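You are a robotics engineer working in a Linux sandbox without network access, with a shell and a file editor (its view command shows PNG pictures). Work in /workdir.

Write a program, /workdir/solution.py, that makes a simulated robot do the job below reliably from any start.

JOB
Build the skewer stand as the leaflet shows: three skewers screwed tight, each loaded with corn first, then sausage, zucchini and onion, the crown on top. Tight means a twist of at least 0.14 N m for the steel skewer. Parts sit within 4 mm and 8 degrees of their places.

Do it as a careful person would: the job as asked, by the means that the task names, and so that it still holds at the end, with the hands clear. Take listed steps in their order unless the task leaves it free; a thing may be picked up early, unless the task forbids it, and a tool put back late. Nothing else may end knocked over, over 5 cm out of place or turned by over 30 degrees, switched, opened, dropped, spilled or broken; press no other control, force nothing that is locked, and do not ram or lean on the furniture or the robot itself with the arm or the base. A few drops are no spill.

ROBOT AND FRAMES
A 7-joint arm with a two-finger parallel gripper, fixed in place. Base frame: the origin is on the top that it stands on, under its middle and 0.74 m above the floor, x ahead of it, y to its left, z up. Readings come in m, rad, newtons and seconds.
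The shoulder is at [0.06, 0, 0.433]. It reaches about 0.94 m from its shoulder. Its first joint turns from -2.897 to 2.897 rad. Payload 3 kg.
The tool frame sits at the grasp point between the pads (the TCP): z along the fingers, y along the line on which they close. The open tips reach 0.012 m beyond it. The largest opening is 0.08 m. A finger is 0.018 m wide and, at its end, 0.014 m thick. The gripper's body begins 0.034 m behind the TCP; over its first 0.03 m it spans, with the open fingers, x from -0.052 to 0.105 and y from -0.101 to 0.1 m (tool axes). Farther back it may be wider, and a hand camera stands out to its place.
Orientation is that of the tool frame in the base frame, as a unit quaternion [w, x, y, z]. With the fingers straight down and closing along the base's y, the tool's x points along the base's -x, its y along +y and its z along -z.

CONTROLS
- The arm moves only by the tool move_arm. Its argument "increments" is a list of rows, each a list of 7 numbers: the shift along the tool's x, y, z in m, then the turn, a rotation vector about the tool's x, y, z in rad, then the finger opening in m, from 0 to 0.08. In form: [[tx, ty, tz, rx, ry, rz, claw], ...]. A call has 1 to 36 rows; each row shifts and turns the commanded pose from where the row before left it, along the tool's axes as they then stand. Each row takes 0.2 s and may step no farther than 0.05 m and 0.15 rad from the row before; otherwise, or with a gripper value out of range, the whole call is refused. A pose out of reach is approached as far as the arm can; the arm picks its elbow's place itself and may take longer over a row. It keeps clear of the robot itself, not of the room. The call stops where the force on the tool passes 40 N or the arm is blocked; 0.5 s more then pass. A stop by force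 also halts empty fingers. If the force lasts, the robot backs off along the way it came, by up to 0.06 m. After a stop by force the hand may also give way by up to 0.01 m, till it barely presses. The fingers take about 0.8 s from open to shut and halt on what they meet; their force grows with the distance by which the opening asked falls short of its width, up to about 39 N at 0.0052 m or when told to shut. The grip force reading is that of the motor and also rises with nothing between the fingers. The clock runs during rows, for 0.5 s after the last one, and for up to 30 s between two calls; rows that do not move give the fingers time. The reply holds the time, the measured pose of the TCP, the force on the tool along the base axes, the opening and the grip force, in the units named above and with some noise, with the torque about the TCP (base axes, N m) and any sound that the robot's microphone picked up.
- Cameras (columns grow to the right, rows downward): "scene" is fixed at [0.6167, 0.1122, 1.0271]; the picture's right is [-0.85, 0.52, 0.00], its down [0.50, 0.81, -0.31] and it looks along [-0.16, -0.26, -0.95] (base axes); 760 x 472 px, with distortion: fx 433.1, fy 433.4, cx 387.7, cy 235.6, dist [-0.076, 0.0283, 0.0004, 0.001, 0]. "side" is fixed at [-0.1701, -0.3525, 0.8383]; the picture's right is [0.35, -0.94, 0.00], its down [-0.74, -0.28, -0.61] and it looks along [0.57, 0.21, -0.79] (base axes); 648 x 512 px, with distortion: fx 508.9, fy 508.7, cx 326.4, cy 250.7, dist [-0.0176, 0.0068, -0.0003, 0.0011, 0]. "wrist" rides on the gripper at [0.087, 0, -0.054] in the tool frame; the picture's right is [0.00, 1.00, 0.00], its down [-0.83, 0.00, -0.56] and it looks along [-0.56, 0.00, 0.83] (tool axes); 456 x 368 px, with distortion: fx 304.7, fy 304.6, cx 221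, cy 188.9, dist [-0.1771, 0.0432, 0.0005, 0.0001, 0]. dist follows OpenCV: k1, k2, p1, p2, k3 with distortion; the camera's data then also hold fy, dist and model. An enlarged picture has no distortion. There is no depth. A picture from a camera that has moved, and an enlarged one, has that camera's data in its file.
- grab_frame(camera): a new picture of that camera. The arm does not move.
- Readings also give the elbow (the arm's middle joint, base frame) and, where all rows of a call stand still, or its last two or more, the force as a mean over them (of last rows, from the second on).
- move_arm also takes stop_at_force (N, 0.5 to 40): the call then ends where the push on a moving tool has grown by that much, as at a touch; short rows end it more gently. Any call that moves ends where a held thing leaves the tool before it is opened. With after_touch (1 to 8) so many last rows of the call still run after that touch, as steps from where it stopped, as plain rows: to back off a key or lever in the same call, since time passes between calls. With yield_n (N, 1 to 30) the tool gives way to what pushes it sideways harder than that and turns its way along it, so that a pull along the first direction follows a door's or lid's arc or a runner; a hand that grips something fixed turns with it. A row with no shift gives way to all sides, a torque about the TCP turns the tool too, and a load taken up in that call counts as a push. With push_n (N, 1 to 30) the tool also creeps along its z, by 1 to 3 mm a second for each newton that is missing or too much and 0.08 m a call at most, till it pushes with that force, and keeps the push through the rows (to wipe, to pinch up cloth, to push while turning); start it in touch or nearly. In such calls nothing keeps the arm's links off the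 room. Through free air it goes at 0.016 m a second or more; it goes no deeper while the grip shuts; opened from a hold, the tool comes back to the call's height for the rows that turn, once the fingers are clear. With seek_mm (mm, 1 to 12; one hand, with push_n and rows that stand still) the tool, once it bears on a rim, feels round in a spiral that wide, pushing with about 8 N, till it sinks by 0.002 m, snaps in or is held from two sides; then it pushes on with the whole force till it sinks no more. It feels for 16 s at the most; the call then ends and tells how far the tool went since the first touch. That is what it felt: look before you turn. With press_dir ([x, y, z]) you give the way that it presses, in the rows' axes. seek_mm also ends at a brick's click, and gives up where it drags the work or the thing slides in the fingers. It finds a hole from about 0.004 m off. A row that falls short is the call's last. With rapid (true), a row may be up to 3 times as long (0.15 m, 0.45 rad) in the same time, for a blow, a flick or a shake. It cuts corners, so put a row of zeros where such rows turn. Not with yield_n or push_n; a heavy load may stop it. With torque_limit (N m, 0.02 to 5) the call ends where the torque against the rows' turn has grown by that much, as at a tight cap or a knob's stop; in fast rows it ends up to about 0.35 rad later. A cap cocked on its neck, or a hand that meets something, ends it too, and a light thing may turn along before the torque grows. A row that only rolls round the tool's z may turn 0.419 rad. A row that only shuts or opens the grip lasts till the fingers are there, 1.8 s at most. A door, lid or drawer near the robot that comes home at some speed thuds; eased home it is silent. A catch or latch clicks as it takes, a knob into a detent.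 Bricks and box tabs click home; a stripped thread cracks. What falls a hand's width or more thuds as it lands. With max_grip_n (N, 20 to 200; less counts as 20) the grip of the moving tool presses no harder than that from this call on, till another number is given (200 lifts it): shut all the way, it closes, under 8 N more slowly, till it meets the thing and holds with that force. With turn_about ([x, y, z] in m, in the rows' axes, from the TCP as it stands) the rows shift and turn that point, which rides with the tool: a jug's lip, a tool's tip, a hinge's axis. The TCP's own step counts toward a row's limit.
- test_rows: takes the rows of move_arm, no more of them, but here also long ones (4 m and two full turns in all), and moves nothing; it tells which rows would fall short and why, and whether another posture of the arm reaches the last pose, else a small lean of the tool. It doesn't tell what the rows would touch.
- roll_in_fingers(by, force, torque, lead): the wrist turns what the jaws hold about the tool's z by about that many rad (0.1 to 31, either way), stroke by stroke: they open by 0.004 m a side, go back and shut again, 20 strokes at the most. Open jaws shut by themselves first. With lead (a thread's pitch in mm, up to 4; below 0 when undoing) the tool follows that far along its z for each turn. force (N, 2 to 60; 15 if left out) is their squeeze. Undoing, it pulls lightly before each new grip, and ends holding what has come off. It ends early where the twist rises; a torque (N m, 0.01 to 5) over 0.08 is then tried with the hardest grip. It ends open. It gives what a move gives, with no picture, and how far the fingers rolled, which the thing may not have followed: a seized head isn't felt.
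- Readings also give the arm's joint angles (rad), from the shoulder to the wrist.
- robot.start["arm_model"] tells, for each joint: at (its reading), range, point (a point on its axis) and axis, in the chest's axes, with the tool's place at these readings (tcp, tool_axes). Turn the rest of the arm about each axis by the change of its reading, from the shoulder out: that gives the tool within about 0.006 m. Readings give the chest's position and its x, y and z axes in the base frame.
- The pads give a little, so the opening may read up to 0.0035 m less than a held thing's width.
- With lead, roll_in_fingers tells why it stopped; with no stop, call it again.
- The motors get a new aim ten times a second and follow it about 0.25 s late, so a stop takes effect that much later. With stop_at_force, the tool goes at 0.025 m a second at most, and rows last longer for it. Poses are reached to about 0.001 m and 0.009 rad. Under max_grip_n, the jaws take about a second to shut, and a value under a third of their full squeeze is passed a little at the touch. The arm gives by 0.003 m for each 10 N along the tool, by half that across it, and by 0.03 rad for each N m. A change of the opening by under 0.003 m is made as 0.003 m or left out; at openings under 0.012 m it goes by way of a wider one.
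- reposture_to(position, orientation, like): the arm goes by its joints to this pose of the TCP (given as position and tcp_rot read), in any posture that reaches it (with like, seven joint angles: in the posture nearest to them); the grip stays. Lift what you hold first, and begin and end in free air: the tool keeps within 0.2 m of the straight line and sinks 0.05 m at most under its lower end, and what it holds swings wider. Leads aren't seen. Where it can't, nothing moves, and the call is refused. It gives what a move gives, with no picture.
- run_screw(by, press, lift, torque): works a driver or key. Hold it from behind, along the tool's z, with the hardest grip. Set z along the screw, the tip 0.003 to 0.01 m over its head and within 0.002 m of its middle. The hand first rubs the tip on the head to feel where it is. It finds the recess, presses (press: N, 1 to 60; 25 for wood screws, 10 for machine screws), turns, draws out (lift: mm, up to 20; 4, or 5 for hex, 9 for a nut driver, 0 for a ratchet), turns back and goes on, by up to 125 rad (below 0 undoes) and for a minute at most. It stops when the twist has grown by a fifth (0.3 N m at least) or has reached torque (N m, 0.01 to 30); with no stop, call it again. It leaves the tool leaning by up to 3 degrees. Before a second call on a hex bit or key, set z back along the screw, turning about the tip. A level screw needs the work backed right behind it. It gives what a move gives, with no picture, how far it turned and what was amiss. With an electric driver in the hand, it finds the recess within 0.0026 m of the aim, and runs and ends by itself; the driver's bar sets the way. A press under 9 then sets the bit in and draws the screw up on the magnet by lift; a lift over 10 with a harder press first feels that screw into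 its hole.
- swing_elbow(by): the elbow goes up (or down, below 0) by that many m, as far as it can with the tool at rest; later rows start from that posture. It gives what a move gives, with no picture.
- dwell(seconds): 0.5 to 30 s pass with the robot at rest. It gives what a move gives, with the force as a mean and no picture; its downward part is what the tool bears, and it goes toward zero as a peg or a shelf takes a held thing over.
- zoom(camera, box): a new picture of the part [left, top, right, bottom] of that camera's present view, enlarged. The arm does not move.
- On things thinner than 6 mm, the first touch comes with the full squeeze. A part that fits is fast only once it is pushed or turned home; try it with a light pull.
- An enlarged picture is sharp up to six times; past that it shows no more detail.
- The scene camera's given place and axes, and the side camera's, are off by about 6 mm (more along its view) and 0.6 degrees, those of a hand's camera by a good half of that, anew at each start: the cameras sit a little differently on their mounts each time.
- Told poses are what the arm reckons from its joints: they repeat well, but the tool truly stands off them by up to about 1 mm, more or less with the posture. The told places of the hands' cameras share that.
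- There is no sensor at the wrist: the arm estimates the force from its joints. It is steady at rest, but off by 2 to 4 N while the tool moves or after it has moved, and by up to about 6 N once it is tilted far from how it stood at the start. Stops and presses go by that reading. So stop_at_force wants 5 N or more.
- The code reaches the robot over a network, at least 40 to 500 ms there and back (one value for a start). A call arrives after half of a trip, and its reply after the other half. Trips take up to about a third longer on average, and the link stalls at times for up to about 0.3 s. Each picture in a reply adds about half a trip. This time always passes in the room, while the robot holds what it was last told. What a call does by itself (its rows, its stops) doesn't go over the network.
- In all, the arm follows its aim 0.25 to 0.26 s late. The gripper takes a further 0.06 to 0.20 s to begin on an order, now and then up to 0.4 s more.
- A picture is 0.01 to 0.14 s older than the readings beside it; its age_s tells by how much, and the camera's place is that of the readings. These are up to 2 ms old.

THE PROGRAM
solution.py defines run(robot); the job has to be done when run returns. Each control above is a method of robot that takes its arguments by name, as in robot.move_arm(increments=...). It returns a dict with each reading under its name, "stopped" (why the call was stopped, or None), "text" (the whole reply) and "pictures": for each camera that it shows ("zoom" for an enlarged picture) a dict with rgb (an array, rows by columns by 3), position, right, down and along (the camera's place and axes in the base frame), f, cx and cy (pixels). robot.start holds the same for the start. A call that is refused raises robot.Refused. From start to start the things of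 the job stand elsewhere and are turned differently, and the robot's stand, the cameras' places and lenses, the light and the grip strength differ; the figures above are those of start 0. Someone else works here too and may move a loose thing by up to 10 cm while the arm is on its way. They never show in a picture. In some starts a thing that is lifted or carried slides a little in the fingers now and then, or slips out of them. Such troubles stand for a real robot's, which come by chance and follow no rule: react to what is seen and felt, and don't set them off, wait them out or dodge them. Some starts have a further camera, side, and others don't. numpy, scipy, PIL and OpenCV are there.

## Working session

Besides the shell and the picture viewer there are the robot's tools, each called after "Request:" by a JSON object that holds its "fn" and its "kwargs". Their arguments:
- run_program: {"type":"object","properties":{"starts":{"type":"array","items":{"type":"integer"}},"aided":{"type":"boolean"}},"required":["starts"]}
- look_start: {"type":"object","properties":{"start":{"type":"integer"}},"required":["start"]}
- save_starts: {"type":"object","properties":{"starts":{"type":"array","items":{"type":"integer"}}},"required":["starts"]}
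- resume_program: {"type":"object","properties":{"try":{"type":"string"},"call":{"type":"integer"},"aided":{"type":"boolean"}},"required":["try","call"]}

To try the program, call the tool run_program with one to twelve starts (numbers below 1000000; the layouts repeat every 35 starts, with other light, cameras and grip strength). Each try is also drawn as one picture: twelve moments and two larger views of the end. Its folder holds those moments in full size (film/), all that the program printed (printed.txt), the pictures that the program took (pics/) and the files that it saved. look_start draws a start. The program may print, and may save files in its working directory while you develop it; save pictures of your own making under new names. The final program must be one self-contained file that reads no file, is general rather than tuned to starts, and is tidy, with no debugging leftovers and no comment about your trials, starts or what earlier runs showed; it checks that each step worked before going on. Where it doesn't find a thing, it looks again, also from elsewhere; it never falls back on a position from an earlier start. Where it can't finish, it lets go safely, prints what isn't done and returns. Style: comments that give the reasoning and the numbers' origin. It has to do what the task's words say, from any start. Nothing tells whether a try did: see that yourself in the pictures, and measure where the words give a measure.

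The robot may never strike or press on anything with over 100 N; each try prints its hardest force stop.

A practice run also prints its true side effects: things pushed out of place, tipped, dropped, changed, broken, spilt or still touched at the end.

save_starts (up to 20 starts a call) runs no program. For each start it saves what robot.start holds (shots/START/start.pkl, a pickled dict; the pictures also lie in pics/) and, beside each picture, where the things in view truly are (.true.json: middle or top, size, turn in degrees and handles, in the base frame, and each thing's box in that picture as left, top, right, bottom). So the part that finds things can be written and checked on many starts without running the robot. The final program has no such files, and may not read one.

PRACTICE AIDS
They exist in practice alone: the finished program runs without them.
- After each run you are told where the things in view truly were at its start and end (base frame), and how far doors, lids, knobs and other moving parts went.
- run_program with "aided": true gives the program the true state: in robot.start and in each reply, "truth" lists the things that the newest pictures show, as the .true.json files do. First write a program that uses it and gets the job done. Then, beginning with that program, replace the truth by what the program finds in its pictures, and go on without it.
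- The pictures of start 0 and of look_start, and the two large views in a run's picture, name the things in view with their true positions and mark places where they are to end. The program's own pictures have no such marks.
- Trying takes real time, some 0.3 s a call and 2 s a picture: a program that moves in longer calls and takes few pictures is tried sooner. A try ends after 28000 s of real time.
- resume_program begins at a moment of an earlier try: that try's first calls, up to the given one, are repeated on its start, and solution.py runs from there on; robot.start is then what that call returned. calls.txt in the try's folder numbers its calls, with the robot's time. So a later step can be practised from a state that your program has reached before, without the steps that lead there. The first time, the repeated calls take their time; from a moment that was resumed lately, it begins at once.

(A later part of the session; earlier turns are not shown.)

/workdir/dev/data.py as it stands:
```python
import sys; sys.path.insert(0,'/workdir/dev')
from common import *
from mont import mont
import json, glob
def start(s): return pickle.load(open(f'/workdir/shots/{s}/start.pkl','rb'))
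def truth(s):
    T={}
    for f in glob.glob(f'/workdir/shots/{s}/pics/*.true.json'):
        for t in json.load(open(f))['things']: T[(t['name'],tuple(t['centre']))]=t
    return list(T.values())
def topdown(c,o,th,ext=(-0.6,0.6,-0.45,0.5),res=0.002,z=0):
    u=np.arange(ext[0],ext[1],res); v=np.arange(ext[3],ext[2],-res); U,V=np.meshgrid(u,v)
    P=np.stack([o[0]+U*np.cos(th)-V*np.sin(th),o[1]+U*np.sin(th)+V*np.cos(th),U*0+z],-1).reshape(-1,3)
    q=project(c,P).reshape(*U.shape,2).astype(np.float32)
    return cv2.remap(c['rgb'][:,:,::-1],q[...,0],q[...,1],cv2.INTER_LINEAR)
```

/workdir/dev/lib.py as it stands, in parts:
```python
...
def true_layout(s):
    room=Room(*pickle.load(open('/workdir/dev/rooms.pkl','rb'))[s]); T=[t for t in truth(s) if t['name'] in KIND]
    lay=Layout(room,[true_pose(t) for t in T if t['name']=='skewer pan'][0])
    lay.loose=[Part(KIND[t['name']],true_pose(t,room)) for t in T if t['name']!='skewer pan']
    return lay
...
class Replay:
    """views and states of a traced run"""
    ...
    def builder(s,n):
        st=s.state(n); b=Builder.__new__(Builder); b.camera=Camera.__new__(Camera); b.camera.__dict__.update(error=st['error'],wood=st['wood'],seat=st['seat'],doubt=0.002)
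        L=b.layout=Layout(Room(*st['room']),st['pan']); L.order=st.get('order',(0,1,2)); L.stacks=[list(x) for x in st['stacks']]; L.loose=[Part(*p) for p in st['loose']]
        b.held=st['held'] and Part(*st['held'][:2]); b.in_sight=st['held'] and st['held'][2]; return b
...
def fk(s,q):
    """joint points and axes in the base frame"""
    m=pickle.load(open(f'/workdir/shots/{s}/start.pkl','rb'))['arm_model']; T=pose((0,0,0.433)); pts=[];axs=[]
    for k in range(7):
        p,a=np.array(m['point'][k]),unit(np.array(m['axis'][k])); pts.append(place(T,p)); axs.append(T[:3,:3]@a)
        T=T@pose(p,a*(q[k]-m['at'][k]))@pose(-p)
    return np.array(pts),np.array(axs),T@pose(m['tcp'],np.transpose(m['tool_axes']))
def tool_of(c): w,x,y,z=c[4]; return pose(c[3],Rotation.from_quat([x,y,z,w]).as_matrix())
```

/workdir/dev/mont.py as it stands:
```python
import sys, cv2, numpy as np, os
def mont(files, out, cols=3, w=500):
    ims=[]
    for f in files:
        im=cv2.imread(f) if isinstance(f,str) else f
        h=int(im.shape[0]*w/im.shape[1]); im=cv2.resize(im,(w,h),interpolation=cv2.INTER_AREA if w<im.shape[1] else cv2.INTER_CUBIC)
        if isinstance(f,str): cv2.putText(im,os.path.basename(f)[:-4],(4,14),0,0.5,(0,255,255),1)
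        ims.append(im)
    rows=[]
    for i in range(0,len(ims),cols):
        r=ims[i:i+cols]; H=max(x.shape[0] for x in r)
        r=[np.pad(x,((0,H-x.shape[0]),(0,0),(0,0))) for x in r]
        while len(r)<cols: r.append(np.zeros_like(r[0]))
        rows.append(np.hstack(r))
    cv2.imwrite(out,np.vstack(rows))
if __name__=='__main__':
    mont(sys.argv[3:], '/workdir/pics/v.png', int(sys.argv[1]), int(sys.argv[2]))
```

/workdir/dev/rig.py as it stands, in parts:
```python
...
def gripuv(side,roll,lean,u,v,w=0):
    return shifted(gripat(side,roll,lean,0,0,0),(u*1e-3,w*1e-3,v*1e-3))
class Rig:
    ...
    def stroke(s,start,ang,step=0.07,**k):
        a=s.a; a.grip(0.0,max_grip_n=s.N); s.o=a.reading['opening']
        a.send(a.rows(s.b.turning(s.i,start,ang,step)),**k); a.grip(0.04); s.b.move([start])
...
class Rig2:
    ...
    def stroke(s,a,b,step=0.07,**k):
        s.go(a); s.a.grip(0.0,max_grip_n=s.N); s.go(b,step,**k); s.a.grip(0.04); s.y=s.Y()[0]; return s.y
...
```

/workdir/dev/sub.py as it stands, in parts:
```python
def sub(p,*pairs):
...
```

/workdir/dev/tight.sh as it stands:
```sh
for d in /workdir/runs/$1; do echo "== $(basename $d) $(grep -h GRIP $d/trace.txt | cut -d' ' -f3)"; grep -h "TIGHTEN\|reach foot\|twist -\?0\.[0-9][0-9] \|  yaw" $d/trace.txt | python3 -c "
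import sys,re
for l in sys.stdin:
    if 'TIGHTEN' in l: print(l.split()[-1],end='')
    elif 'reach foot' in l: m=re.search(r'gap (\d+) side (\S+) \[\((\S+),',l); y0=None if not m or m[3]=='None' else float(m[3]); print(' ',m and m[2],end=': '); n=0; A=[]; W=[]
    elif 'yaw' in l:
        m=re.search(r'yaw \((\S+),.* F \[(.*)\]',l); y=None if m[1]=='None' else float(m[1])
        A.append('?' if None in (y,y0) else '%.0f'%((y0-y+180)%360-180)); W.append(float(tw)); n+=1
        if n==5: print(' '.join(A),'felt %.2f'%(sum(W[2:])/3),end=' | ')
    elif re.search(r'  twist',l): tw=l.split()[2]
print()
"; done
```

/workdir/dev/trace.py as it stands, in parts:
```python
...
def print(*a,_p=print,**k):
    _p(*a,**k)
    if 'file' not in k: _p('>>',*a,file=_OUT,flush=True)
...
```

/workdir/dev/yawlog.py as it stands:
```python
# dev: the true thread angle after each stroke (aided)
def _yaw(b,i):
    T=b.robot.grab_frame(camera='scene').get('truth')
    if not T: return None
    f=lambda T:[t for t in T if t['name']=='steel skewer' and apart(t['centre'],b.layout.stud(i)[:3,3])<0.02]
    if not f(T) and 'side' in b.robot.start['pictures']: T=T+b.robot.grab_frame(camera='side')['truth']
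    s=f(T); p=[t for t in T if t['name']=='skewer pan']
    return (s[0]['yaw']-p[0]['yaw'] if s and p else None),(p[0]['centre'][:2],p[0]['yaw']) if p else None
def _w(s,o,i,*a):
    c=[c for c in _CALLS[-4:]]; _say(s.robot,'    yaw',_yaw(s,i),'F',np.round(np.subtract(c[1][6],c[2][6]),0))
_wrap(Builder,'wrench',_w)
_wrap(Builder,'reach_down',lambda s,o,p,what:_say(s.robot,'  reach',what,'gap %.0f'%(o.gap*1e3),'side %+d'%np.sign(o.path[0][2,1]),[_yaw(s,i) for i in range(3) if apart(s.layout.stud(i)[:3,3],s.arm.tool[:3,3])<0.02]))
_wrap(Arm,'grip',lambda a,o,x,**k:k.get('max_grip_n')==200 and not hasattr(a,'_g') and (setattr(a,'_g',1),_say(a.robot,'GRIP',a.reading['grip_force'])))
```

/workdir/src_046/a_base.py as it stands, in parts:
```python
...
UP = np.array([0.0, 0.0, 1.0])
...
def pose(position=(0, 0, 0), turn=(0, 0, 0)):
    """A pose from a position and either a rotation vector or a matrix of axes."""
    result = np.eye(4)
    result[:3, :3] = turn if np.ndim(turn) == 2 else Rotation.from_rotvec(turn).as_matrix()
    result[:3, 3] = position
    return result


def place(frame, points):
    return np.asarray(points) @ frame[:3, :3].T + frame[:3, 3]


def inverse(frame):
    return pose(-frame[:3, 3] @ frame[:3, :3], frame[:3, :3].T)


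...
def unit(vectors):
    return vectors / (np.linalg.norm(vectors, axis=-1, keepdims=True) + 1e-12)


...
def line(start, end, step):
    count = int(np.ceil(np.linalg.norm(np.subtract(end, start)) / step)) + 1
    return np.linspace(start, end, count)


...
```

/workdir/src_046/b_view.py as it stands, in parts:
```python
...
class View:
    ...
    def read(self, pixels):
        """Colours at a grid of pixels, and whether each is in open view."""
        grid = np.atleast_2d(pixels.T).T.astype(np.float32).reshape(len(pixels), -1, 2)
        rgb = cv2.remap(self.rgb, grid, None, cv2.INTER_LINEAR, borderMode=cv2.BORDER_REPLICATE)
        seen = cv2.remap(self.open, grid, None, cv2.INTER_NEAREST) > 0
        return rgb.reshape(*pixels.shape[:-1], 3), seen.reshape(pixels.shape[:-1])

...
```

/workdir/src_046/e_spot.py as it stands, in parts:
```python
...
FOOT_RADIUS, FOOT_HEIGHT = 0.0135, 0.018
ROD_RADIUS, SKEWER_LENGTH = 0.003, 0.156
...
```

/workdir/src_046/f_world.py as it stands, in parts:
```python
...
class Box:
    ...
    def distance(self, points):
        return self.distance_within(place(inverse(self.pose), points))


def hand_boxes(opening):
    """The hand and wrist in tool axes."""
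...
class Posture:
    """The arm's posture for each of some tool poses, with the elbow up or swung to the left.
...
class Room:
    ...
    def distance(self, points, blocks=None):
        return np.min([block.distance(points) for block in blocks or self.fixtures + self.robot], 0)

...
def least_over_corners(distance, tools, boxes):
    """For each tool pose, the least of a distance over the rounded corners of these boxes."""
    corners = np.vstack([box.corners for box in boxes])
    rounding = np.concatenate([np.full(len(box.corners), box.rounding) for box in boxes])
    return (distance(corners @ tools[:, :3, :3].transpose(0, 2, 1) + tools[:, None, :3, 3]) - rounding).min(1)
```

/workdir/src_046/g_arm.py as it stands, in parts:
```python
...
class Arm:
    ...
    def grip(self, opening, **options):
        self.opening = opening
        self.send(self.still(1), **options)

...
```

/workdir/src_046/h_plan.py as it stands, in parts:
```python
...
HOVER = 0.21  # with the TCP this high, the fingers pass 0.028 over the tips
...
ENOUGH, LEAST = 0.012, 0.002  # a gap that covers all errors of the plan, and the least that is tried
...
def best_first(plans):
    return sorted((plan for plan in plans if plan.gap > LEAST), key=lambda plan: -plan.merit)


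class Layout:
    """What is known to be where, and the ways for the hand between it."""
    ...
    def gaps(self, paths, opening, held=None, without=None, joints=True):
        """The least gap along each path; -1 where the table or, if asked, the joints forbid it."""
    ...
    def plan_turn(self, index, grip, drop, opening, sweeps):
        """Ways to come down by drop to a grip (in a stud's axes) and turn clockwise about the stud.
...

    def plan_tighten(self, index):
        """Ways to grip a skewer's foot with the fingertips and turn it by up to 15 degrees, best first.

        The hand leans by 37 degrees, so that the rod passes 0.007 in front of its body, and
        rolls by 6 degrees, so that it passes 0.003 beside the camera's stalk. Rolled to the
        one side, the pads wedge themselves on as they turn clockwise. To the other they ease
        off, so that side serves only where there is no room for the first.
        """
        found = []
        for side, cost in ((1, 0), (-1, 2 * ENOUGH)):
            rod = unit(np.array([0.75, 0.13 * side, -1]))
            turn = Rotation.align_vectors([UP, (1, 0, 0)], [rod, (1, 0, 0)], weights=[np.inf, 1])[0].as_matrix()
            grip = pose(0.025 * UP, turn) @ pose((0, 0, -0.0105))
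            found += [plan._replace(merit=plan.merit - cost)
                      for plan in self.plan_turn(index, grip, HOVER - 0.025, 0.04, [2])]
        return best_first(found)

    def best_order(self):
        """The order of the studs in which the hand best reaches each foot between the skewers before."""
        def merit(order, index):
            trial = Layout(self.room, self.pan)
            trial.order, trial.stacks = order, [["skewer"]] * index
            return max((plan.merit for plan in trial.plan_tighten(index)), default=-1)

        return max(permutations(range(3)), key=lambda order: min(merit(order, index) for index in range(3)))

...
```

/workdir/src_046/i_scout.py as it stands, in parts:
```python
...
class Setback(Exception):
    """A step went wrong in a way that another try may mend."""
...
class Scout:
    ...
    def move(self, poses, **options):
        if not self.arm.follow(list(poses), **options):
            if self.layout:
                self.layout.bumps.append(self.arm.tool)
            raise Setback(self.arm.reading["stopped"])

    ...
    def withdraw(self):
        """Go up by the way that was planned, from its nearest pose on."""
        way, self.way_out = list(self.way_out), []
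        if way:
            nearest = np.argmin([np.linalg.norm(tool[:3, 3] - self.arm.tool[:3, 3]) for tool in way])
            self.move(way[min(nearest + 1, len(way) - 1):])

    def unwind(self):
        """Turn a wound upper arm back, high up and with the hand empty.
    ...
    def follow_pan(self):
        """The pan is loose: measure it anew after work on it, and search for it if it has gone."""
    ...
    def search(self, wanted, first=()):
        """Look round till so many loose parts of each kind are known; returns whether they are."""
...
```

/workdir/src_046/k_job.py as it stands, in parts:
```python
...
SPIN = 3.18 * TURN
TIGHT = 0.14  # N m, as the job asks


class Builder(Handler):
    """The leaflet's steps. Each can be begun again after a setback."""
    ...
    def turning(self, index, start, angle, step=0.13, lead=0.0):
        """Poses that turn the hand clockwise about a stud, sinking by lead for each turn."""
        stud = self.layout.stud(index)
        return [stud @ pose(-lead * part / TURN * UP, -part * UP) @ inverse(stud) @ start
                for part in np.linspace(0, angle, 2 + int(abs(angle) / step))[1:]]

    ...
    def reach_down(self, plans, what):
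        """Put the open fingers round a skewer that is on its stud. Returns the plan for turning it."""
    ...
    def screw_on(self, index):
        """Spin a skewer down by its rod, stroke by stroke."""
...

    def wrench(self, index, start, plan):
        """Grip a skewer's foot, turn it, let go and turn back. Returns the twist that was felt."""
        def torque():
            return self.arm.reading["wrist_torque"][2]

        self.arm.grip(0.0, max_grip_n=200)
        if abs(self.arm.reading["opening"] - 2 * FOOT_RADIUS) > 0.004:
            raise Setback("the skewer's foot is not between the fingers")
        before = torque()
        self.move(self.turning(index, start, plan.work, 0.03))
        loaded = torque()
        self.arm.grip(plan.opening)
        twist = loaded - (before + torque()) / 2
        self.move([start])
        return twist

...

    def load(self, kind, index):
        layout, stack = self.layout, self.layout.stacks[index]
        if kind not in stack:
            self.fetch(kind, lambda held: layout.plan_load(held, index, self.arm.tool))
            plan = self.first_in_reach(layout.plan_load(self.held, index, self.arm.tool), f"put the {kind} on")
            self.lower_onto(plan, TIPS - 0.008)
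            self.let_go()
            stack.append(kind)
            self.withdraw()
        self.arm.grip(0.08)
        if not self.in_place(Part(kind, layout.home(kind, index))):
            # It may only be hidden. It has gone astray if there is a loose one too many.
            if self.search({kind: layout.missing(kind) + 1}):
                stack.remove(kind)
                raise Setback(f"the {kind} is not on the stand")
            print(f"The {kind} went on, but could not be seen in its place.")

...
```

```bash
cd /workdir/dev && cat > t75.py <<'EOF'
from lib import *
import sys
exec(open('rig.py').read())
V=[(1,2),(1,5),(1,6),(-1,5),(-1,6)]
for s in range(int(sys.argv[1]),35,2):
    L=true_layout(s); out=[]; G={}
    for order in permutations(range(3)):
        for i in range(3):
            key=(order[i],frozenset(order[:i]))
            if key not in G:
                t=Layout(L.room,L.pan); t.loose=[p for p in L.loose if p.kind!='skewer']; t.order,t.stacks=order,[['skewer']]*i
                G[key]={(side,p_):p.gap for side in (1,-1) for p_,p in zip((2,5,6),t.plan_turn(i,gripuv(side,0.13,0.75,-4,31),HOVER-0.025,0.04,[2,5,6]))}
    for v in V:
        best=max(([G[(o[i],frozenset(o[:i]))][v] for i in range(3)] for o in permutations(range(3))),key=min)
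        out.append(' '.join('%3.0f'%(x*1e3) for x in best))
    print('%2d'%s,' | '.join(out),flush=True)
EOF
(OMP_NUM_THREADS=1 python3 t75.py 0 > /tmp/a.txt & OMP_NUM_THREADS=1 python3 t75.py 1 > /tmp/b.txt; wait); sort -n /tmp/a.txt /tmp/b.txt
```

```text
 0  15  15  15 |  12  12  12 |  11  11  11 |  12  12  10 |  11  11  10
 1  15  15  15 |  12  12  12 |  11  11  11 |  12  12  10 |  11  11  10
 2  15  14  15 |  12  11  12 |  11  11  11 |  12  12  11 |  11  11  10
 3  15  12  15 |  12  12  12 |  11  11  11 |  12  12  10 |  11  11  10
 4  15  15  15 |  12  11  12 |  11  11  11 |  12  12  11 |  11  11  10
 5  15  14  15 |  12  10  12 |  11  10  11 |  12  12  12 |  11  11  11
 6  15  15  15 |  12  12  12 |  11  11  11 |  12  12  10 |  11  11  10
 7  15  12  15 |  12  11  12 |  11   9  11 |  12  11  10 |  11  11  10
 8  15  13  15 |  12  11  12 |  11  10  11 |  12  11  11 |  11  10  11
 9  15  15  15 |  12  12  12 |  11  11  11 |  12  12  10 |  11  11  10
10  15  15  15 |  12  12  12 |  11  11  11 |  12  10  10 |  11  10  10
11  15  15  14 |  12  12  10 |  11  11  10 |  12  12  10 |  11  11  10
12  15  12  15 |  12  11  12 |  11  10  11 |  12  11  10 |  11  10  10
13  15  12  15 |  10   9  11 |  10   9  11 |  12  11  10 |  11  10  10
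14  15  15  15 |  12  11  12 |  11  11  11 |  12  12  12 |  11  11  11
15  15  15  15 |  12  12  12 |  11  11  11 |  12  11  10 |  11  11  10
16  15  15  15 |  12  12  12 |  11  11  11 |  12  12  10 |  11  11  10
17  15  15  15 |  12  12  12 |  11  11  11 |  12  12  10 |  11  11  10
18  11   9  12 |  10   9  11 |  10   9  10 |  10   7  11 |  10   7  11
19  15  15  12 |  12  12  10 |  11   9  10 |  12   9  11 |  11   9  10
20  15  15  15 |  12  12  12 |  11  11  11 |  12  12  10 |  11  11  10
21  15  15  15 |  12  12  12 |  11  11  11 |  12  12  10 |  11  11  10
22  15  15  15 |  12  12  12 |  11  11  11 |  12  12  10 |  11  11  10
23  15   9   9 |  12   9   1 |  11   9  -0 |  12   2  10 |  11   0  10
24  15  12  15 |  12  12  12 |  11  11  11 |  12  12  10 |  11  11  10
25  15  15  15 |  12  11  12 |  11  11  11 |  12  12  11 |  11  11  11
26  15  15  15 |  12  12  12 |  11  11  11 |  12  12  11 |  11  11  10
27  15  12  13 |  12   9  12 |  11   9   7 |  12   8  10 |  11   7  10
28  15  15  15 |  12  12  12 |  11  11  11 |  12  12  10 |  11  11  10
29  15  15  15 |  12  12  12 |  11  11  11 |  12  12  10 |  11  11  10
30  15  15  15 |  12  12  12 |  11  11  11 |  12  12  10 |  11  11  10
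31  15  15  15 |  12  12  12 |  11  11  11 |  12  12  10 |  11  11  10
32  15  15  15 |  12  12  12 |  11  11  11 |  12  10  10 |  11  10  10
33  15  11  15 |  12  10  12 |  11  10  11 |  12  12  11 |  11  11  11
34  16  15  16 |  12  12  12 |  11  11  11 |  12  10  12 |  11   9  11
```

```bash
cd /workdir/dev && cat > t76.py <<'EOF'
from lib import *
import re
A=[];B=[]
for d in sorted(glob.glob('/workdir/runs/'+sys.argv[1])):
    run=d.split('/')[-1]; R=Replay(run); T=open(d+'/trace.txt').read(); C={c[0]:c for c in R.calls}; g=re.search(r'GRIP (\S+)',T)[1]
    N=[int(x) for x in re.findall(r'(\d+)/\d+   twist',T)]
    X=np.array([[C[n-k][7][2] for k in (3,2,1)] for n in N]).reshape(-1,5,3)[:,2:]
    a=X[...,1]-X[...,2]; b=X[...,1]-X[...,0]
    print(run,g,'after',a.mean(1).round(2),'sd %.2f'%a.std(1,ddof=1).mean(),'before',b.mean(1).round(2),'sd %.2f'%b.std(1,ddof=1).mean())
EOF
python3 t76.py '046_*'
```

```text
046_start33 37.7 after [0.05 0.09 0.11 0.31 0.29] sd 0.04 before [0.09 0.16 0.17 0.31 0.45] sd 0.10
046_start34 23.9 after [0.14 0.18 0.19] sd 0.06 before [0.18 0.26 0.25] sd 0.13
046_start35 24.8 after [0.16 0.09 0.13 0.16 0.09] sd 0.03 before [0.11 0.07 0.11 0.21 0.19] sd 0.09
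046_start36 30.5 after [0.2  0.29 0.24] sd 0.08 before [0.08 0.34 0.26] sd 0.12
046_start37 30.5 after [0.18 0.23 0.21] sd 0.04 before [0.23 0.2  0.31] sd 0.06
046_start38 28.9 after [0.28 0.15 0.35] sd 0.07 before [0.33 0.19 0.4 ] sd 0.11
046_start39 28.4 after [0.21 0.13 0.21 0.16] sd 0.06 before [0.33 0.13 0.18 0.23] sd 0.12
046_start42 32.6 after [0.24 0.26 0.23] sd 0.04 before [0.24 0.41 0.39] sd 0.15
046_start43 45.1 after [0.24 0.47 0.29] sd 0.05 before [0.45 0.56 0.15] sd 0.11
046_start45 20.3 after [0.08 0.08 0.09 0.18 0.08 0.11] sd 0.06 before [0.16 0.17 0.08 0.16 0.15 0.18] sd 0.10
046_start46 23.7 after [0.17 0.12 0.26 0.13 0.13] sd 0.05 before [0.07 0.28 0.04 0.   0.24] sd 0.11
046_start50 28.3 after [0.2  0.07 0.2  0.16 0.1 ] sd 0.05 before [0.23 0.07 0.17 0.11 0.19] sd 0.11
```

```bash
cd /workdir && python3 - <<'EOF'
import sys; sys.path.insert(0,'dev')
from sub import sub
s=open('src/k_job.py').read()
a=s.index('    def wrench('); b=s.index('    def load(')
s=s[:a]+'''    def wrench(self, index, start, angle, opening):
        """Grip a skewer's foot, turn it, let go and turn back. Returns the twist at the stroke's end.

        The torque reading wanders by 0.1 N m with every move, but by only half that as the
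        fingers open, so the twist is taken to be what drops then.
        """
        self.arm.grip(0.0, max_grip_n=WRENCH_GRIP)
        if abs(self.arm.reading["opening"] - 2 * FOOT_RADIUS) > 0.004:
            raise Setback("the skewer's foot is not between the fingers")
        there = self.turning(index, start, angle, 0.14)
        self.move(there)
        loaded = self.arm.reading["wrist_torque"][2]
        self.arm.grip(opening)
        twist = loaded - self.arm.reading["wrist_torque"][2]
        self.move(there[-2::-1] + [start])
        return twist

    def tighten(self, index):
        """The thin rod slips before it is tight, so the last 25 degrees are turned by the foot.

        The pads bite on it only once in 30 degrees, and best in a brisk stroke. So three
        strokes sweep more than that; the others end earlier, to feel the twist in a bite.
        A low reading is a reason to tighten again, but not to leave the stand unfinished.
        """
        twist = TIGHT
        for _ in range(3):
            if twist < TIGHT / 2:  # it hardly resists, so it may not be down yet
                self.to_spin = SPIN / 2
                self.screw_on(index)
            self.unwind()
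            self.follow_pan()
            plan = self.reach_down(self.layout.plan_tighten(index), "foot")
            start = self.arm.tool
            twists = [self.wrench(index, start, share * plan.work, plan.opening) for share in STROKES]
            twist = np.mean(sorted(twists)[-2:])
            self.withdraw()
            self.follow_pan()
            if twist >= TIGHT + 0.03:  # the two highest of some noisy readings overstate it by so much
                return
        print(f"Skewer {index + 1} was turned till the pads slipped; the twist felt like {twist:.2f} N m.")

'''+s[b:]
s=s.replace('''TIGHT = 0.14  # N m, as the job asks
''','''TIGHT = 0.14  # N m, as the job asks
WRENCH_GRIP = 30  # N; on a foot that gives about 0.3 N m, and more would twist the pan round
STROKES = (1, 1, 1, 5 / 6, 4 / 6, 3 / 6)  # on a foot, as shares of the longest
''')
open('src/k_job.py','w').write(s)
s=open('src/h_plan.py').read()
a=s.index('    def plan_tighten('); b=s.index('    def best_order(')
s=s[:a]+'''    def plan_tighten(self, index):
        """Ways to grip a skewer's foot with the fingertips and turn it by 45 degrees, best first.

        The hand leans by 37 degrees, so that the rod passes 0.004 in front of its body, and
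        rolls by 6 degrees, so that it passes 0.003 beside the camera's stalk. The deeper the
        pads reach down the foot, the better they hold; the tips stay 0.004 over the pan's floor.
        Rolled to the first side they hold a little better, and half the sweep is a last resort.
        """
        found = []
        for (side, side_cost), (sweep, sweep_cost) in product(((1, 0), (-1, 0.003)), ((6, 0), (3, ENOUGH))):
            rod = unit(np.array([0.75, 0.13 * side, -1]))
            turn = Rotation.align_vectors([UP, (1, 0, 0)], [rod, (1, 0, 0)], weights=[np.inf, 1])[0].as_matrix()
            plan, = self.plan_turn(index, pose((-0.004, 0, 0.031), turn), HOVER - 0.025, 0.04, [sweep])
            found.append(plan._replace(merit=plan.merit - side_cost - sweep_cost))
        return best_first(found)

'''+s[b:]
open('src/h_plan.py','w').write(s)
EOF
cd dev && python3 - <<'EOF'
from lib import *
exec(open('rig.py').read())
G=gripuv(1,0.13,0.75,-4,31); print(G)
rod=place(inverse(G),line((0,0,0.032),(0,0,0.17),0.001))
for k,b in enumerate(hand_boxes(0.027)): print(k,'%.1f'%((b.distance(rod).min()-ROD_RADIUS)*1e3))
print(least_over_corners(lambda p:p[...,2],G[None],hand_boxes(0.04)))
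EOF
```

```text
[[ 0.8024 -0.0769  0.5918 -0.004 ]
 [-0.     -0.9917 -0.1289  0.    ]
 [ 0.5968  0.1034 -0.7957  0.031 ]
 [ 0.      0.      0.      1.    ]]
0 7.0
1 45.2
2 1.2
3 13.8
4 38.6
5 51.4
6 58.7
7 49.4
8 9.6
9 9.3
10 10.3
11 12.0
[0.0126]
```

```bash
cd /workdir && python3 - <<'EOF'
import sys; sys.path.insert(0,'dev')
from sub import sub
sub('src/h_plan.py','0.75, 0.13 * side','0.75, 0.15 * side','passes 0.004 in front','passes 0.007 in front','rolls by 6 degrees','rolls by 7 degrees')
sub('dev/tight.sh',"if n==5: print(' '.join(A),'felt %.2f'%(sum(W[2:])/3),end=' | ')","if n==6: print(' '.join(A),'felt',' '.join('%.0f'%(100*w) for w in W),end=' | ')")
sub('dev/yawlog.py',"k.get('max_grip_n')==200","k.get('max_grip_n')==200")
EOF
cat > dev/only_skewers.py <<'EOF'
_steps=Builder.steps
Builder.steps=lambda s:dict(list(_steps(s).items())[:7])
EOF
python3 dev/mk.py dev/trace.py dev/yawlog.py dev/only_skewers.py
```

```text
(no output)
```

Request:
{"fn": "run_program", "kwargs": {"starts": [45,28,46,35,43,23], "aided": true}}

```text
start 45: the program ran to its end; ended at 618 s after 302 calls; force stops 0; side effects: none; picture: runs/057_start45/film.png
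truly, at the start (base frame, m): skewer pan middle [0.344, -0.277, 0.013], turned -178.0 degrees; corn wheel middle [0.602, -0.073, 0.014], turned -136.0 degrees; sausage slice middle [0.376, -0.409, 0.013], turned -92.0 degrees; zucchini slice middle [0.705, -0.192, 0.011], turned 113.0 degrees; onion slice middle [0.669, -0.509, 0.012], turned 5.0 degrees; corn wheel middle [0.606, -0.152, 0.023], turned -95.0 degrees; sausage slice middle [0.621, -0.329, 0.022], turned 60.0 degrees; zucchini slice middle [0.72, -0.304, 0.011], turned 83.0 degrees; onion slice middle [0.494, -0.087, 0.012], turned 22.0 degrees; corn wheel middle [0.382, -0.097, 0.014], turned -57.0 degrees; sausage slice middle [0.605, -0.481, 0.013], turned -65.0 degrees; zucchini slice middle [0.597, -0.221, 0.02], turned -25.0 degrees; onion slice middle [0.529, -0.321, 0.021], turned -90.0 degrees; skewer crown middle [0.113, -0.178, 0.017], turned -156.0 degrees; steel skewer middle [0.202, -0.4, 0.078], turned -165.0 degrees; steel skewer middle [0.134, -0.356, 0.078], turned -152.0 degrees
truly, at the end (base frame, m): skewer pan middle [0.345, -0.273, 0.013], turned -178.0 degrees; corn wheel middle [0.602, -0.073, 0.014], turned -136.0 degrees; sausage slice middle [0.376, -0.409, 0.013], turned -92.0 degrees; zucchini slice middle [0.705, -0.192, 0.011], turned 113.0 degrees; onion slice middle [0.669, -0.509, 0.012], turned 5.0 degrees; corn wheel middle [0.606, -0.152, 0.023], turned -95.0 degrees; sausage slice middle [0.621, -0.329, 0.022], turned 60.0 degrees; zucchini slice middle [0.72, -0.304, 0.011], turned 83.0 degrees; onion slice middle [0.494, -0.087, 0.012], turned 22.0 degrees; corn wheel middle [0.382, -0.097, 0.014], turned -57.0 degrees; sausage slice middle [0.605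, -0.481, 0.013], turned -65.0 degrees; zucchini slice middle [0.597, -0.221, 0.02], turned -25.0 degrees; onion slice middle [0.529, -0.321, 0.021], turned -90.0 degrees; skewer crown middle [0.113, -0.178, 0.017], turned -156.0 degrees; steel skewer middle [0.381, -0.262, 0.092], turned -6.0 degrees; steel skewer middle [0.309, -0.265, 0.092], turned -53.0 degrees
The stand is built.

start 28: the program ran to its end; ended at 577 s after 293 calls; force stops 0; side effects: none; picture: runs/057_start28/film.png
truly, at the start (base frame, m): skewer pan middle [0.229, -0.313, 0.013], turned -177.0 degrees; corn wheel middle [0.316, -0.144, 0.014], turned -94.0 degrees; sausage slice middle [0.384, -0.263, 0.022], turned -128.0 degrees; zucchini slice middle [0.628, -0.301, 0.011], turned -11.0 degrees; onion slice middle [0.506, -0.548, 0.012], turned -43.0 degrees; corn wheel middle [0.461, -0.345, 0.023], turned 78.0 degrees; sausage slice middle [0.388, -0.34, 0.022], turned 15.0 degrees; zucchini slice middle [0.547, -0.316, 0.02], turned 128.0 degrees; onion slice middle [0.617, -0.482, 0.012], turned -168.0 degrees; corn wheel middle [0.437, -0.14, 0.014], turned -12.0 degrees; sausage slice middle [0.545, -0.226, 0.022], turned 70.0 degrees; zucchini slice middle [0.25, -0.456, 0.011], turned -85.0 degrees; onion slice middle [0.512, -0.416, 0.021], turned -153.0 degrees; skewer crown middle [0.032, -0.231, 0.017], turned -158.0 degrees; steel skewer middle [0.094, -0.446, 0.078], turned -162.0 degrees; steel skewer middle [0.05, -0.394, 0.078], turned 154.0 degrees
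truly, at the end (base frame, m): skewer pan middle [0.23, -0.31, 0.013], turned -177.0 degrees; corn wheel middle [0.316, -0.144, 0.014], turned -94.0 degrees; sausage slice middle [0.384, -0.263, 0.022], turned -128.0 degrees; zucchini slice middle [0.628, -0.301, 0.011], turned -11.0 degrees; onion slice middle [0.506, -0.548, 0.012], turned -43.0 degrees; corn wheel middle [0.461, -0.345, 0.023], turned 78.0 degrees; sausage slice middle [0.388, -0.34, 0.022], turned 15.0 degrees; zucchini slice middle [0.547, -0.316, 0.02], turned 128.0 degrees; onion slice middle [0.617, -0.482, 0.012], turned -168.0 degrees; corn wheel middle [0.437, -0.14, 0.014], turned -12.0 degrees; sausage slice middle [0.545, -0.226, 0.022], turned 70.0 degrees; zucchini slice middle [0.25, -0.456, 0.011], turned -85.0 degrees; onion slice middle [0.512, -0.416, 0.021], turned -153.0 degrees; skewer crown middle [0.032, -0.231, 0.017], turned -158.0 degrees; steel skewer middle [0.265, -0.298, 0.092], turned 51.0 degrees; steel skewer middle [0.193, -0.303, 0.092], turned -50.0 degrees
The stand is built.

start 46: the program ran to its end; ended at 495 s after 291 calls; force stops 0; side effects: none; picture: runs/057_start46/film.png
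truly, at the start (base frame, m): skewer pan middle [0.377, -0.297, 0.013], turned -176.0 degrees; corn wheel middle [0.748, -0.22, 0.014], turned 16.0 degrees; sausage slice middle [0.658, -0.517, 0.013], turned -176.0 degrees; zucchini slice middle [0.756, -0.293, 0.011], turned -93.0 degrees; onion slice middle [0.721, -0.384, 0.019], turned -2.0 degrees; corn wheel middle [0.52, -0.313, 0.023], turned -14.0 degrees; sausage slice middle [0.558, -0.092, 0.013], turned 5.0 degrees; zucchini slice middle [0.768, -0.133, 0.011], turned 49.0 degrees; onion slice middle [0.663, -0.244, 0.021], turned 106.0 degrees; corn wheel middle [0.608, -0.175, 0.023], turned -2.0 degrees; sausage slice middle [0.682, -0.083, 0.013], turned -56.0 degrees; zucchini slice middle [0.364, -0.113, 0.011], turned 59.0 degrees; onion slice middle [0.572, -0.242, 0.021], turned 7.0 degrees; skewer crown middle [0.153, -0.258, 0.017], turned 178.0 degrees; steel skewer middle [0.244, -0.341, 0.078], turned -156.0 degrees; steel skewer middle [0.24, -0.412, 0.078], turned -175.0 degrees
truly, at the end (base frame, m): skewer pan middle [0.378, -0.295, 0.013], turned -176.0 degrees; corn wheel middle [0.748, -0.22, 0.014], turned 16.0 degrees; sausage slice middle [0.658, -0.517, 0.013], turned -176.0 degrees; zucchini slice middle [0.756, -0.293, 0.011], turned -93.0 degrees; onion slice middle [0.721, -0.384, 0.019], turned -2.0 degrees; corn wheel middle [0.52, -0.313, 0.023], turned -14.0 degrees; sausage slice middle [0.558, -0.092, 0.013], turned 5.0 degrees; zucchini slice middle [0.768, -0.133, 0.011], turned 49.0 degrees; onion slice middle [0.663, -0.244, 0.021], turned 106.0 degrees; corn wheel middle [0.608, -0.175, 0.023], turned -2.0 degrees; sausage slice middle [0.682, -0.083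, 0.013], turned -56.0 degrees; zucchini slice middle [0.364, -0.113, 0.011], turned 59.0 degrees; onion slice middle [0.572, -0.242, 0.021], turned 7.0 degrees; skewer crown middle [0.153, -0.258, 0.017], turned 178.0 degrees; steel skewer middle [0.341, -0.289, 0.092], turned 59.0 degrees; steel skewer middle [0.413, -0.283, 0.092], turned -21.0 degrees
The stand is built.

start 35: the program ran to its end; ended at 638 s after 304 calls; force stops 0; side effects: none; picture: runs/057_start35/film.png
truly, at the start (base frame, m): skewer pan middle [0.311, -0.214, 0.013], turned -178.0 degrees; corn wheel middle [0.707, -0.281, 0.014], turned -23.0 degrees; sausage slice middle [0.471, -0.276, 0.022], turned 126.0 degrees; zucchini slice middle [0.465, -0.035, 0.011], turned 60.0 degrees; onion slice middle [0.632, -0.387, 0.019], turned -56.0 degrees; corn wheel middle [0.524, 0.043, 0.014], turned 74.0 degrees; sausage slice middle [0.675, -0.047, 0.013], turned -151.0 degrees; zucchini slice middle [0.236, -0.06, 0.011], turned 119.0 degrees; onion slice middle [0.615, -0.163, 0.021], turned 67.0 degrees; corn wheel middle [0.481, -0.198, 0.023], turned 106.0 degrees; sausage slice middle [0.385, -0.068, 0.013], turned 84.0 degrees; zucchini slice middle [0.325, -0.352, 0.011], turned 179.0 degrees; onion slice middle [0.573, -0.042, 0.012], turned -84.0 degrees; skewer crown middle [0.102, -0.22, 0.017], turned 171.0 degrees; steel skewer middle [0.259, -0.351, 0.078], turned -152.0 degrees; steel skewer middle [0.13, -0.308, 0.078], turned -179.0 degrees
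truly, at the end (base frame, m): skewer pan middle [0.31, -0.21, 0.013], turned 179.0 degrees; corn wheel middle [0.707, -0.281, 0.014], turned -23.0 degrees; sausage slice middle [0.471, -0.276, 0.022], turned 126.0 degrees; zucchini slice middle [0.465, -0.035, 0.011], turned 60.0 degrees; onion slice middle [0.632, -0.387, 0.019], turned -56.0 degrees; corn wheel middle [0.524, 0.043, 0.014], turned 74.0 degrees; sausage slice middle [0.675, -0.047, 0.013], turned -151.0 degrees; zucchini slice middle [0.236, -0.06, 0.011], turned 119.0 degrees; onion slice middle [0.615, -0.163, 0.021], turned 67.0 degrees; corn wheel middle [0.481, -0.198, 0.023], turned 106.0 degrees; sausage slice middle [0.385, -0.068, 0.013], turned 84.0 degrees; zucchini slice middle [0.325, -0.352, 0.011], turned 179.0 degrees; onion slice middle [0.573, -0.042, 0.012], turned -84.0 degrees; skewer crown middle [0.102, -0.22, 0.017], turned 171.0 degrees; steel skewer middle [0.347, -0.201, 0.092], turned -33.0 degrees; steel skewer middle [0.274, -0.2, 0.092], turned -84.0 degrees
The stand is built.

start 43: the program ran to its end; ended at 599 s after 305 calls; force stops 0; side effects: none; picture: runs/057_start43/film.png
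truly, at the start (base frame, m): skewer pan middle [0.289, 0.331, 0.013], turned -92.0 degrees; corn wheel middle [0.281, 0.576, 0.023], turned -10.0 degrees; sausage slice middle [0.139, 0.598, 0.013], turned -38.0 degrees; zucchini slice middle [0.434, 0.728, 0.011], turned -8.0 degrees; onion slice middle [0.143, 0.684, 0.012], turned 34.0 degrees; corn wheel middle [0.313, 0.504, 0.023], turned -83.0 degrees; sausage slice middle [0.314, 0.733, 0.013], turned 137.0 degrees; zucchini slice middle [0.055, 0.601, 0.011], turned 6.0 degrees; onion slice middle [0.438, 0.601, 0.021], turned -59.0 degrees; corn wheel middle [0.086, 0.507, 0.014], turned 0.0 degrees; sausage slice middle [0.43, 0.329, 0.013], turned -61.0 degrees; zucchini slice middle [0.076, 0.389, 0.011], turned 105.0 degrees; onion slice middle [0.409, 0.472, 0.021], turned 126.0 degrees; skewer crown middle [0.229, 0.107, 0.017], turned -93.0 degrees; steel skewer middle [0.422, 0.182, 0.078], turned -107.0 degrees; steel skewer middle [0.354, 0.053, 0.078], turned -85.0 degrees
truly, at the end (base frame, m): skewer pan middle [0.289, 0.33, 0.013], turned -92.0 degrees; corn wheel middle [0.281, 0.576, 0.023], turned -10.0 degrees; sausage slice middle [0.139, 0.598, 0.013], turned -38.0 degrees; zucchini slice middle [0.434, 0.728, 0.011], turned -8.0 degrees; onion slice middle [0.143, 0.684, 0.012], turned 34.0 degrees; corn wheel middle [0.313, 0.504, 0.023], turned -83.0 degrees; sausage slice middle [0.314, 0.733, 0.013], turned 137.0 degrees; zucchini slice middle [0.055, 0.601, 0.011], turned 6.0 degrees; onion slice middle [0.438, 0.601, 0.021], turned -59.0 degrees; corn wheel middle [0.086, 0.507, 0.014], turned 0.0 degrees; sausage slice middle [0.43, 0.329, 0.013], turned -61.0 degrees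; zucchini slice middle [0.076, 0.389, 0.011], turned 105.0 degrees; onion slice middle [0.409, 0.472, 0.021], turned 126.0 degrees; skewer crown middle [0.229, 0.107, 0.017], turned -93.0 degrees; steel skewer middle [0.28, 0.367, 0.092], turned 117.0 degrees; steel skewer middle [0.278, 0.294, 0.092], turned 56.0 degrees
The stand is built.

start 23: the program ran to its end; ended at 666 s after 313 calls; force stops 0; side effects: none; picture: runs/057_start23/film.png
truly, at the start (base frame, m): skewer pan middle [0.27, -0.331, 0.013], turned 176.0 degrees; corn wheel middle [0.577, -0.319, 0.023], turned 67.0 degrees; sausage slice middle [0.508, -0.091, 0.013], turned -159.0 degrees; zucchini slice middle [0.355, -0.122, 0.011], turned -177.0 degrees; onion slice middle [0.435, -0.383, 0.021], turned -88.0 degrees; corn wheel middle [0.23, -0.135, 0.014], turned 140.0 degrees; sausage slice middle [0.448, -0.232, 0.022], turned 28.0 degrees; zucchini slice middle [0.594, -0.403, 0.02], turned 133.0 degrees; onion slice middle [0.503, -0.396, 0.021], turned -89.0 degrees; corn wheel middle [0.666, -0.231, 0.014], turned 152.0 degrees; sausage slice middle [0.677, -0.496, 0.013], turned -161.0 degrees; zucchini slice middle [0.427, -0.09, 0.011], turned 19.0 degrees; onion slice middle [0.569, -0.536, 0.012], turned 75.0 degrees; skewer crown middle [0.098, -0.21, 0.017], turned -155.0 degrees; steel skewer middle [0.118, -0.377, 0.078], turned -142.0 degrees; steel skewer middle [0.064, -0.368, 0.078], turned 163.0 degrees
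truly, at the end (base frame, m): skewer pan middle [0.273, -0.328, 0.013], turned 175.0 degrees; corn wheel middle [0.577, -0.319, 0.023], turned 67.0 degrees; sausage slice middle [0.508, -0.091, 0.013], turned -159.0 degrees; zucchini slice middle [0.355, -0.122, 0.011], turned -177.0 degrees; onion slice middle [0.435, -0.383, 0.021], turned -88.0 degrees; corn wheel middle [0.23, -0.135, 0.014], turned 140.0 degrees; sausage slice middle [0.448, -0.232, 0.022], turned 28.0 degrees; zucchini slice middle [0.594, -0.403, 0.02], turned 133.0 degrees; onion slice middle [0.503, -0.396, 0.021], turned -89.0 degrees; corn wheel middle [0.666, -0.231, 0.014], turned 152.0 degrees; sausage slice middle [0.677, -0.496, 0.013], turned -161.0 degrees; zucchini slice middle [0.427, -0.09, 0.011], turned 19.0 degrees; onion slice middle [0.569, -0.536, 0.012], turned 75.0 degrees; skewer crown middle [0.098, -0.21, 0.017], turned -155.0 degrees; steel skewer middle [0.31, -0.322, 0.092], turned -22.0 degrees; steel skewer middle [0.268, -0.381, 0.092], turned -37.0 degrees
The stand is built.
```

```bash
cd /workdir && bash dev/tight.sh '057_*'; grep -h "follow_pan" runs/057_*/trace.txt | cut -c1-70 | awk 'NR%2==0'
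```

```text
== 057_start23 32.1
0  +1: ? ? ? ? ? ? felt 29 36 9 29 26 53 | 1  +1: 19 20 20 20 20 20 felt 25 20 23 40 18 24 | 2  +1: 20 20 20 20 20 21 felt 19 41 22 37 21 16 | 
== 057_start28 21.3
0  +1: 23 24 24 24 24 24 felt 33 14 21 9 17 20 | 1  +1: ? ? ? ? ? ? felt 22 -7 9 5 15 11 | 2  +1: 25 24 24 24 24 24 felt 18 16 11 20 16 8 | 
== 057_start35 23.9
0  +1: 22 22 21 21 21 21 felt 13 28 11 7 12 33 | 1  +1: ? ? ? ? ? ? felt 16 16 17 18 25 9 | 2  +1: 24 24 24 24 24 24 felt 20 4 9 18 21 18 | 
== 057_start43 44.9
0  +1: 15 15 15 15 15 15 felt 20 26 24 9 22 18 | 1  +1: ? ? ? ? ? ? felt 10 29 24 21 32 24 | 2  +1: 16 16 16 16 16 16 felt 20 37 14 21 27 50 | 
== 057_start45 19.6
0  +1: 16 24 24 24 24 24 felt 18 17 3 17 9 16 | 1  +1: ? ? ? ? ? ? felt 17 16 19 21 8 12 | 2  +1: 24 26 26 26 26 26 felt 19 13 10 22 19 6 | 
== 057_start46 24.1
0  +1: 21 21 21 21 21 21 felt 42 5 -4 14 31 -6 | 1  +1: ? ? ? ? ? ? felt 11 2 -21 15 36 7 | 2  +1: 22 22 21 21 22 21 felt 23 23 11 10 17 2 | 
152/319   follow_pan [0.2 1.8] -1.09 deg true-est [-0.1  0.9  0. ] til
230/473   follow_pan [ 1.6 -0.4] 0.65 deg true-est [-0.6  0.3  0. ] ti
311/662   follow_pan [0.3 0.3] -0.59 deg true-est [-0.4  0.6  0. ] til
133/257   follow_pan [-0.   0.7] -0.38 deg true-est [ 0.4 -0.3  0. ] t
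212/410   follow_pan [0.3 0.2] 0.24 deg true-est [ 0.  -0.4  0. ] tilt
291/573   follow_pan [-0.   1.2] 0.84 deg true-est [0.1 0.  0. ] tilt 
146/317   follow_pan [0.1 1.1] -0.64 deg true-est [ 1.5 -0.   0. ] til
224/474   follow_pan [-0.9  2.1] -0.77 deg true-est [0.7 0.  0. ] tilt
303/635   follow_pan [-0.4  1. ] 0.66 deg true-est [1.  0.5 0. ] tilt 
144/278   follow_pan [ 0.2 -0.2] 0.03 deg true-est [-1.  -0.1  0. ] ti
230/456   follow_pan [-0.8  0.4] 0.03 deg true-est [-0.4 -0.4  0. ] ti
304/597   follow_pan [-0.9 -0.4] 0.39 deg true-est [ 0.1 -0.3  0. ] ti
141/285   follow_pan [-0.1  2.2] -1.32 deg true-est [-0.3  0.1  0. ] t
229/471   follow_pan [2.1 0.8] 1.12 deg true-est [-0.5 -0.6  0. ] tilt
301/615   follow_pan [-0.7  1.3] 0.79 deg true-est [-0.8 -0.7  0. ] ti
135/226   follow_pan [0.1 1.2] -0.60 deg true-est [-1.2  0.5  0. ] til
214/359   follow_pan [ 0.1 -0. ] -0.09 deg true-est [-0.5 -0.2  0. ] t
289/492   follow_pan [-0.6  1.3] 0.92 deg true-est [-0.2  0.4  0. ] ti
```

```bash
cd /workdir && grep -n -B8 -A12 "blocked" runs/046_start50/trace.txt | cut -c1-220; grep -c "blocked" runs/0[34]*/trace.txt | grep -v ":0"; cd dev; python3 - <<'EOF'
from lib import *
R=Replay('046_start50')
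for c in R.calls:
    if 561<=c[0]<=570 and c[3]: print(c[0],c[1],c[2],c[3],np.round(c[5],2),c[6],c[9])
EOF
```

```text
153-549/979   plan gap 15 lean 0.45 r 0.49 twist 103 q3 -0.55
154-556/990   held o 0.0406 ref-est [-0.2  0.6 -0.1] now-ref [ 0.1 -0.   0.1] 0.4 deg s0.86 true-est [-0.5  0.2  0.9] tilt 0
155-556/990   pan moved [ 0.6 -0.6] 0.09 deg
156-558/996   sink off [-0.1  0.3] -> [-0.1  0.7] z 0.1277
157-562/1000   in_place True looks 1 true-est [-0.6  0.3  0. ] tilt 0
158-562/1000 LOAD zucchini 1
159-567/1010   locate 2 zucchini True [0.574 0.246 0.   ] tilt 0 true-est [-0.3  0.   0. ] tilt 0
160-567/1010   plan gap 13 lean 0.30 r 0.57 twist 19 q3 0.09
161:568/1012   ! stopped in row 2: the arm was blocked (forearm on something outside) z 0.0344 F [-4.3, -1.1, 0.4]
162:>> Try 1 to put zucchini on skewer 2 failed: stopped in row 2: the arm was blocked (forearm on something outside); the commanded pose is now the measured one
163-575/1024   elbow -0.22 -> -0.13 q3 -0.83 [0.1 0.  0.2]
164-578/1027   follow_pan [-0.2  1.3] 0.02 deg true-est [-0.6 -0.3  0. ] tilt 0
165-578/1027 LOAD zucchini 1
166-583/1036   locate 2 zucchini True [0.574 0.246 0.   ] tilt 0 true-est [-0.3 -0.  -0. ] tilt 0
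167-583/1036   plan gap 20 lean 0.45 r 0.57 twist 34 q3 -0.31
168-590/1047   held o 0.0399 ref-est [-0.1  0.4 -0.4] now-ref [ 0.1  0.2 -0.1] 0.1 deg s0.77 true-est [-0.7 -0.6  0.4] tilt 0
169-590/1047   pan moved [-0.7 -0.4] 0.05 deg
170-595/1056   sink off [ 0.5 -0. ] -> [-0.1  0.2] z 0.1265
171-599/1059   in_place True looks 1 true-est [-0.1 -0.   0. ] tilt 0
172-599/1059 LOAD zucchini 2
173-602/1066   elbow 0.52 -> 0.32 q3 -0.36 [ 0.2 -0.1  0.3]
174-605/1068   locate 2 zucchini True [ 0.8   -0.017  0.   ] tilt 0 true-est [-0.3 -0.7  0. ] tilt 0
runs/046_start50/trace.txt:2
561 999.8 move_arm [0.3177, -0.1128, 0.2096] [ 0.58 -0.15 -0.93  2.83 -0.48  0.85 -0.17] [-1.3, 1.3, 2.2] None
564 1007.1 move_arm [0.5304, 0.2018, 0.2118] [ 0.71  0.27 -0.22  2.46  0.87  0.19 -1.11] [0.0, -1.3, 2.0] None
566 1009.7 move_arm [0.565, 0.2351, 0.0601] [ 0.47  0.78  0.09  2.07  1.27  0.01 -1.53] [-2.8, -2.7, 2.0] None
568 1012.1 move_arm [0.5698, 0.2431, 0.0344] [ 0.45  0.87  0.13  2.    1.28 -0.02 -1.55] [-4.3, -1.1, 0.4] stopped in row 2: the arm was blocked (forearm on something outside); the commanded pose is now the measured one
569 1013.9 move_arm [0.532, 0.2038, 0.2099] [ 0.72  0.28 -0.23  2.45  0.86  0.18 -1.1 ] [-0.8, -2.7, 2.9] None
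570 1017.3 move_arm [0.3736, -0.1069, 0.2101] [ 0.46 -0.17 -0.89  2.92 -0.39  0.35 -0.04] [-2.9, 1.2, 0.8] None
```

```bash
cd /workdir/dev; ls ../runs/046_start50/pics | grep -n "^56[0-9]_\|^57[0-2]_" | head; ls ../shots | tr '\n' ' '; python3 - <<'EOF'
from lib import *
R=Replay('046_start50'); b=R.builder(567); room=b.layout.room
c=[c for c in R.calls if c[0]==568][0]; T=tool_of(c)
pts,axs,tool=fk(15,c[5]); print('fk err',(tool-T)[:3,3]); 
for p,a in zip(pts,axs): print(p,a,'dist',[round(float(f.distance(p)),3) for f in room.fixtures])
print(T)
for sw in (-0.15,0,0.3):
    P=Posture(T[None],sw); print(sw,'wrist',P.wrist,'bend',P.wrist_bend,'twist',P.twist)
    print((room.distance(P.balls[0],room.fixtures)-P.radii).round(3))
print(room.corner)
print(b.layout.gaps(T[None,None],0.06))
EOF
```

```text
249:566_wrist.json
250:566_wrist.png
251:571_wrist.json
252:571_wrist.png
0 1 10 11 12 13 14 15 16 17 18 19 2 20 21 22 23 24 25 26 27 28 29 3 30 31 32 33 34 4 5 6 7 8 9 fk err [-0.0003  0.0001 -0.0003]
[0.06  0.    0.433] [0. 0. 1.] dist [0.589, 0.653, 0.618, 0.613, 0.613, 0.697, 0.467]
[0.06  0.    0.433] [-0.4385  0.8987  0.    ] dist [0.589, 0.653, 0.618, 0.613, 0.613, 0.697, 0.467]
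[0.2764 0.1056 0.6378] [0.6846 0.3341 0.6478] dist [0.36, 0.577, 0.542, 0.651, 0.651, 0.859, 0.758]
[0.3195 0.1381 0.5753] [-0.5082  0.8559  0.0957] dist [0.307, 0.57, 0.535, 0.612, 0.612, 0.867, 0.759]
[0.4627 0.2617 0.2312] [ 0.1927  0.2215 -0.9559] dist [0.118, 0.558, 0.553, 0.446, 0.465, 0.91, 0.809]
[0.4627 0.2617 0.2312] [0.662  0.6898 0.2932] dist [0.118, 0.558, 0.553, 0.446, 0.465, 0.91, 0.809]
[0.5485 0.2227 0.1297] [ 0.2093  0.2056 -0.956 ] dist [0.084, 0.47, 0.496, 0.34, 0.371, 0.889, 0.836]
[[-0.6744 -0.7077  0.2104  0.5698]
 [-0.6774  0.7065  0.2052  0.2431]
 [-0.2939 -0.0042 -0.9558  0.0344]
 [ 0.      0.      0.      1.    ]]
-0.15 wrist [[0.4451 0.1757 0.209 ]] bend [-0.1484] twist [0.4705]
[0.141 0.124 0.107 0.154 0.137 0.12  0.167 0.15  0.133 0.166 0.179 0.279 0.239]
0 wrist [[0.4599 0.1489 0.2065]] bend [-0.1689] twist [0.1194]
[0.149 0.144 0.139 0.159 0.154 0.149 0.168 0.163 0.158 0.163 0.173 0.271 0.23 ]
0.3 wrist [[0.5057 0.118  0.21  ]] bend [-0.3352] twist [-0.5152]
[0.138 0.155 0.172 0.145 0.162 0.179 0.152 0.169 0.186 0.143 0.15  0.245 0.209]
[[-0.7008 -0.7133  0.      0.934 ]
 [ 0.7133 -0.7008  0.     -0.0499]
 [ 0.      0.      1.      0.    ]
 [ 0.      0.      0.      1.    ]]
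[0.0074]
```

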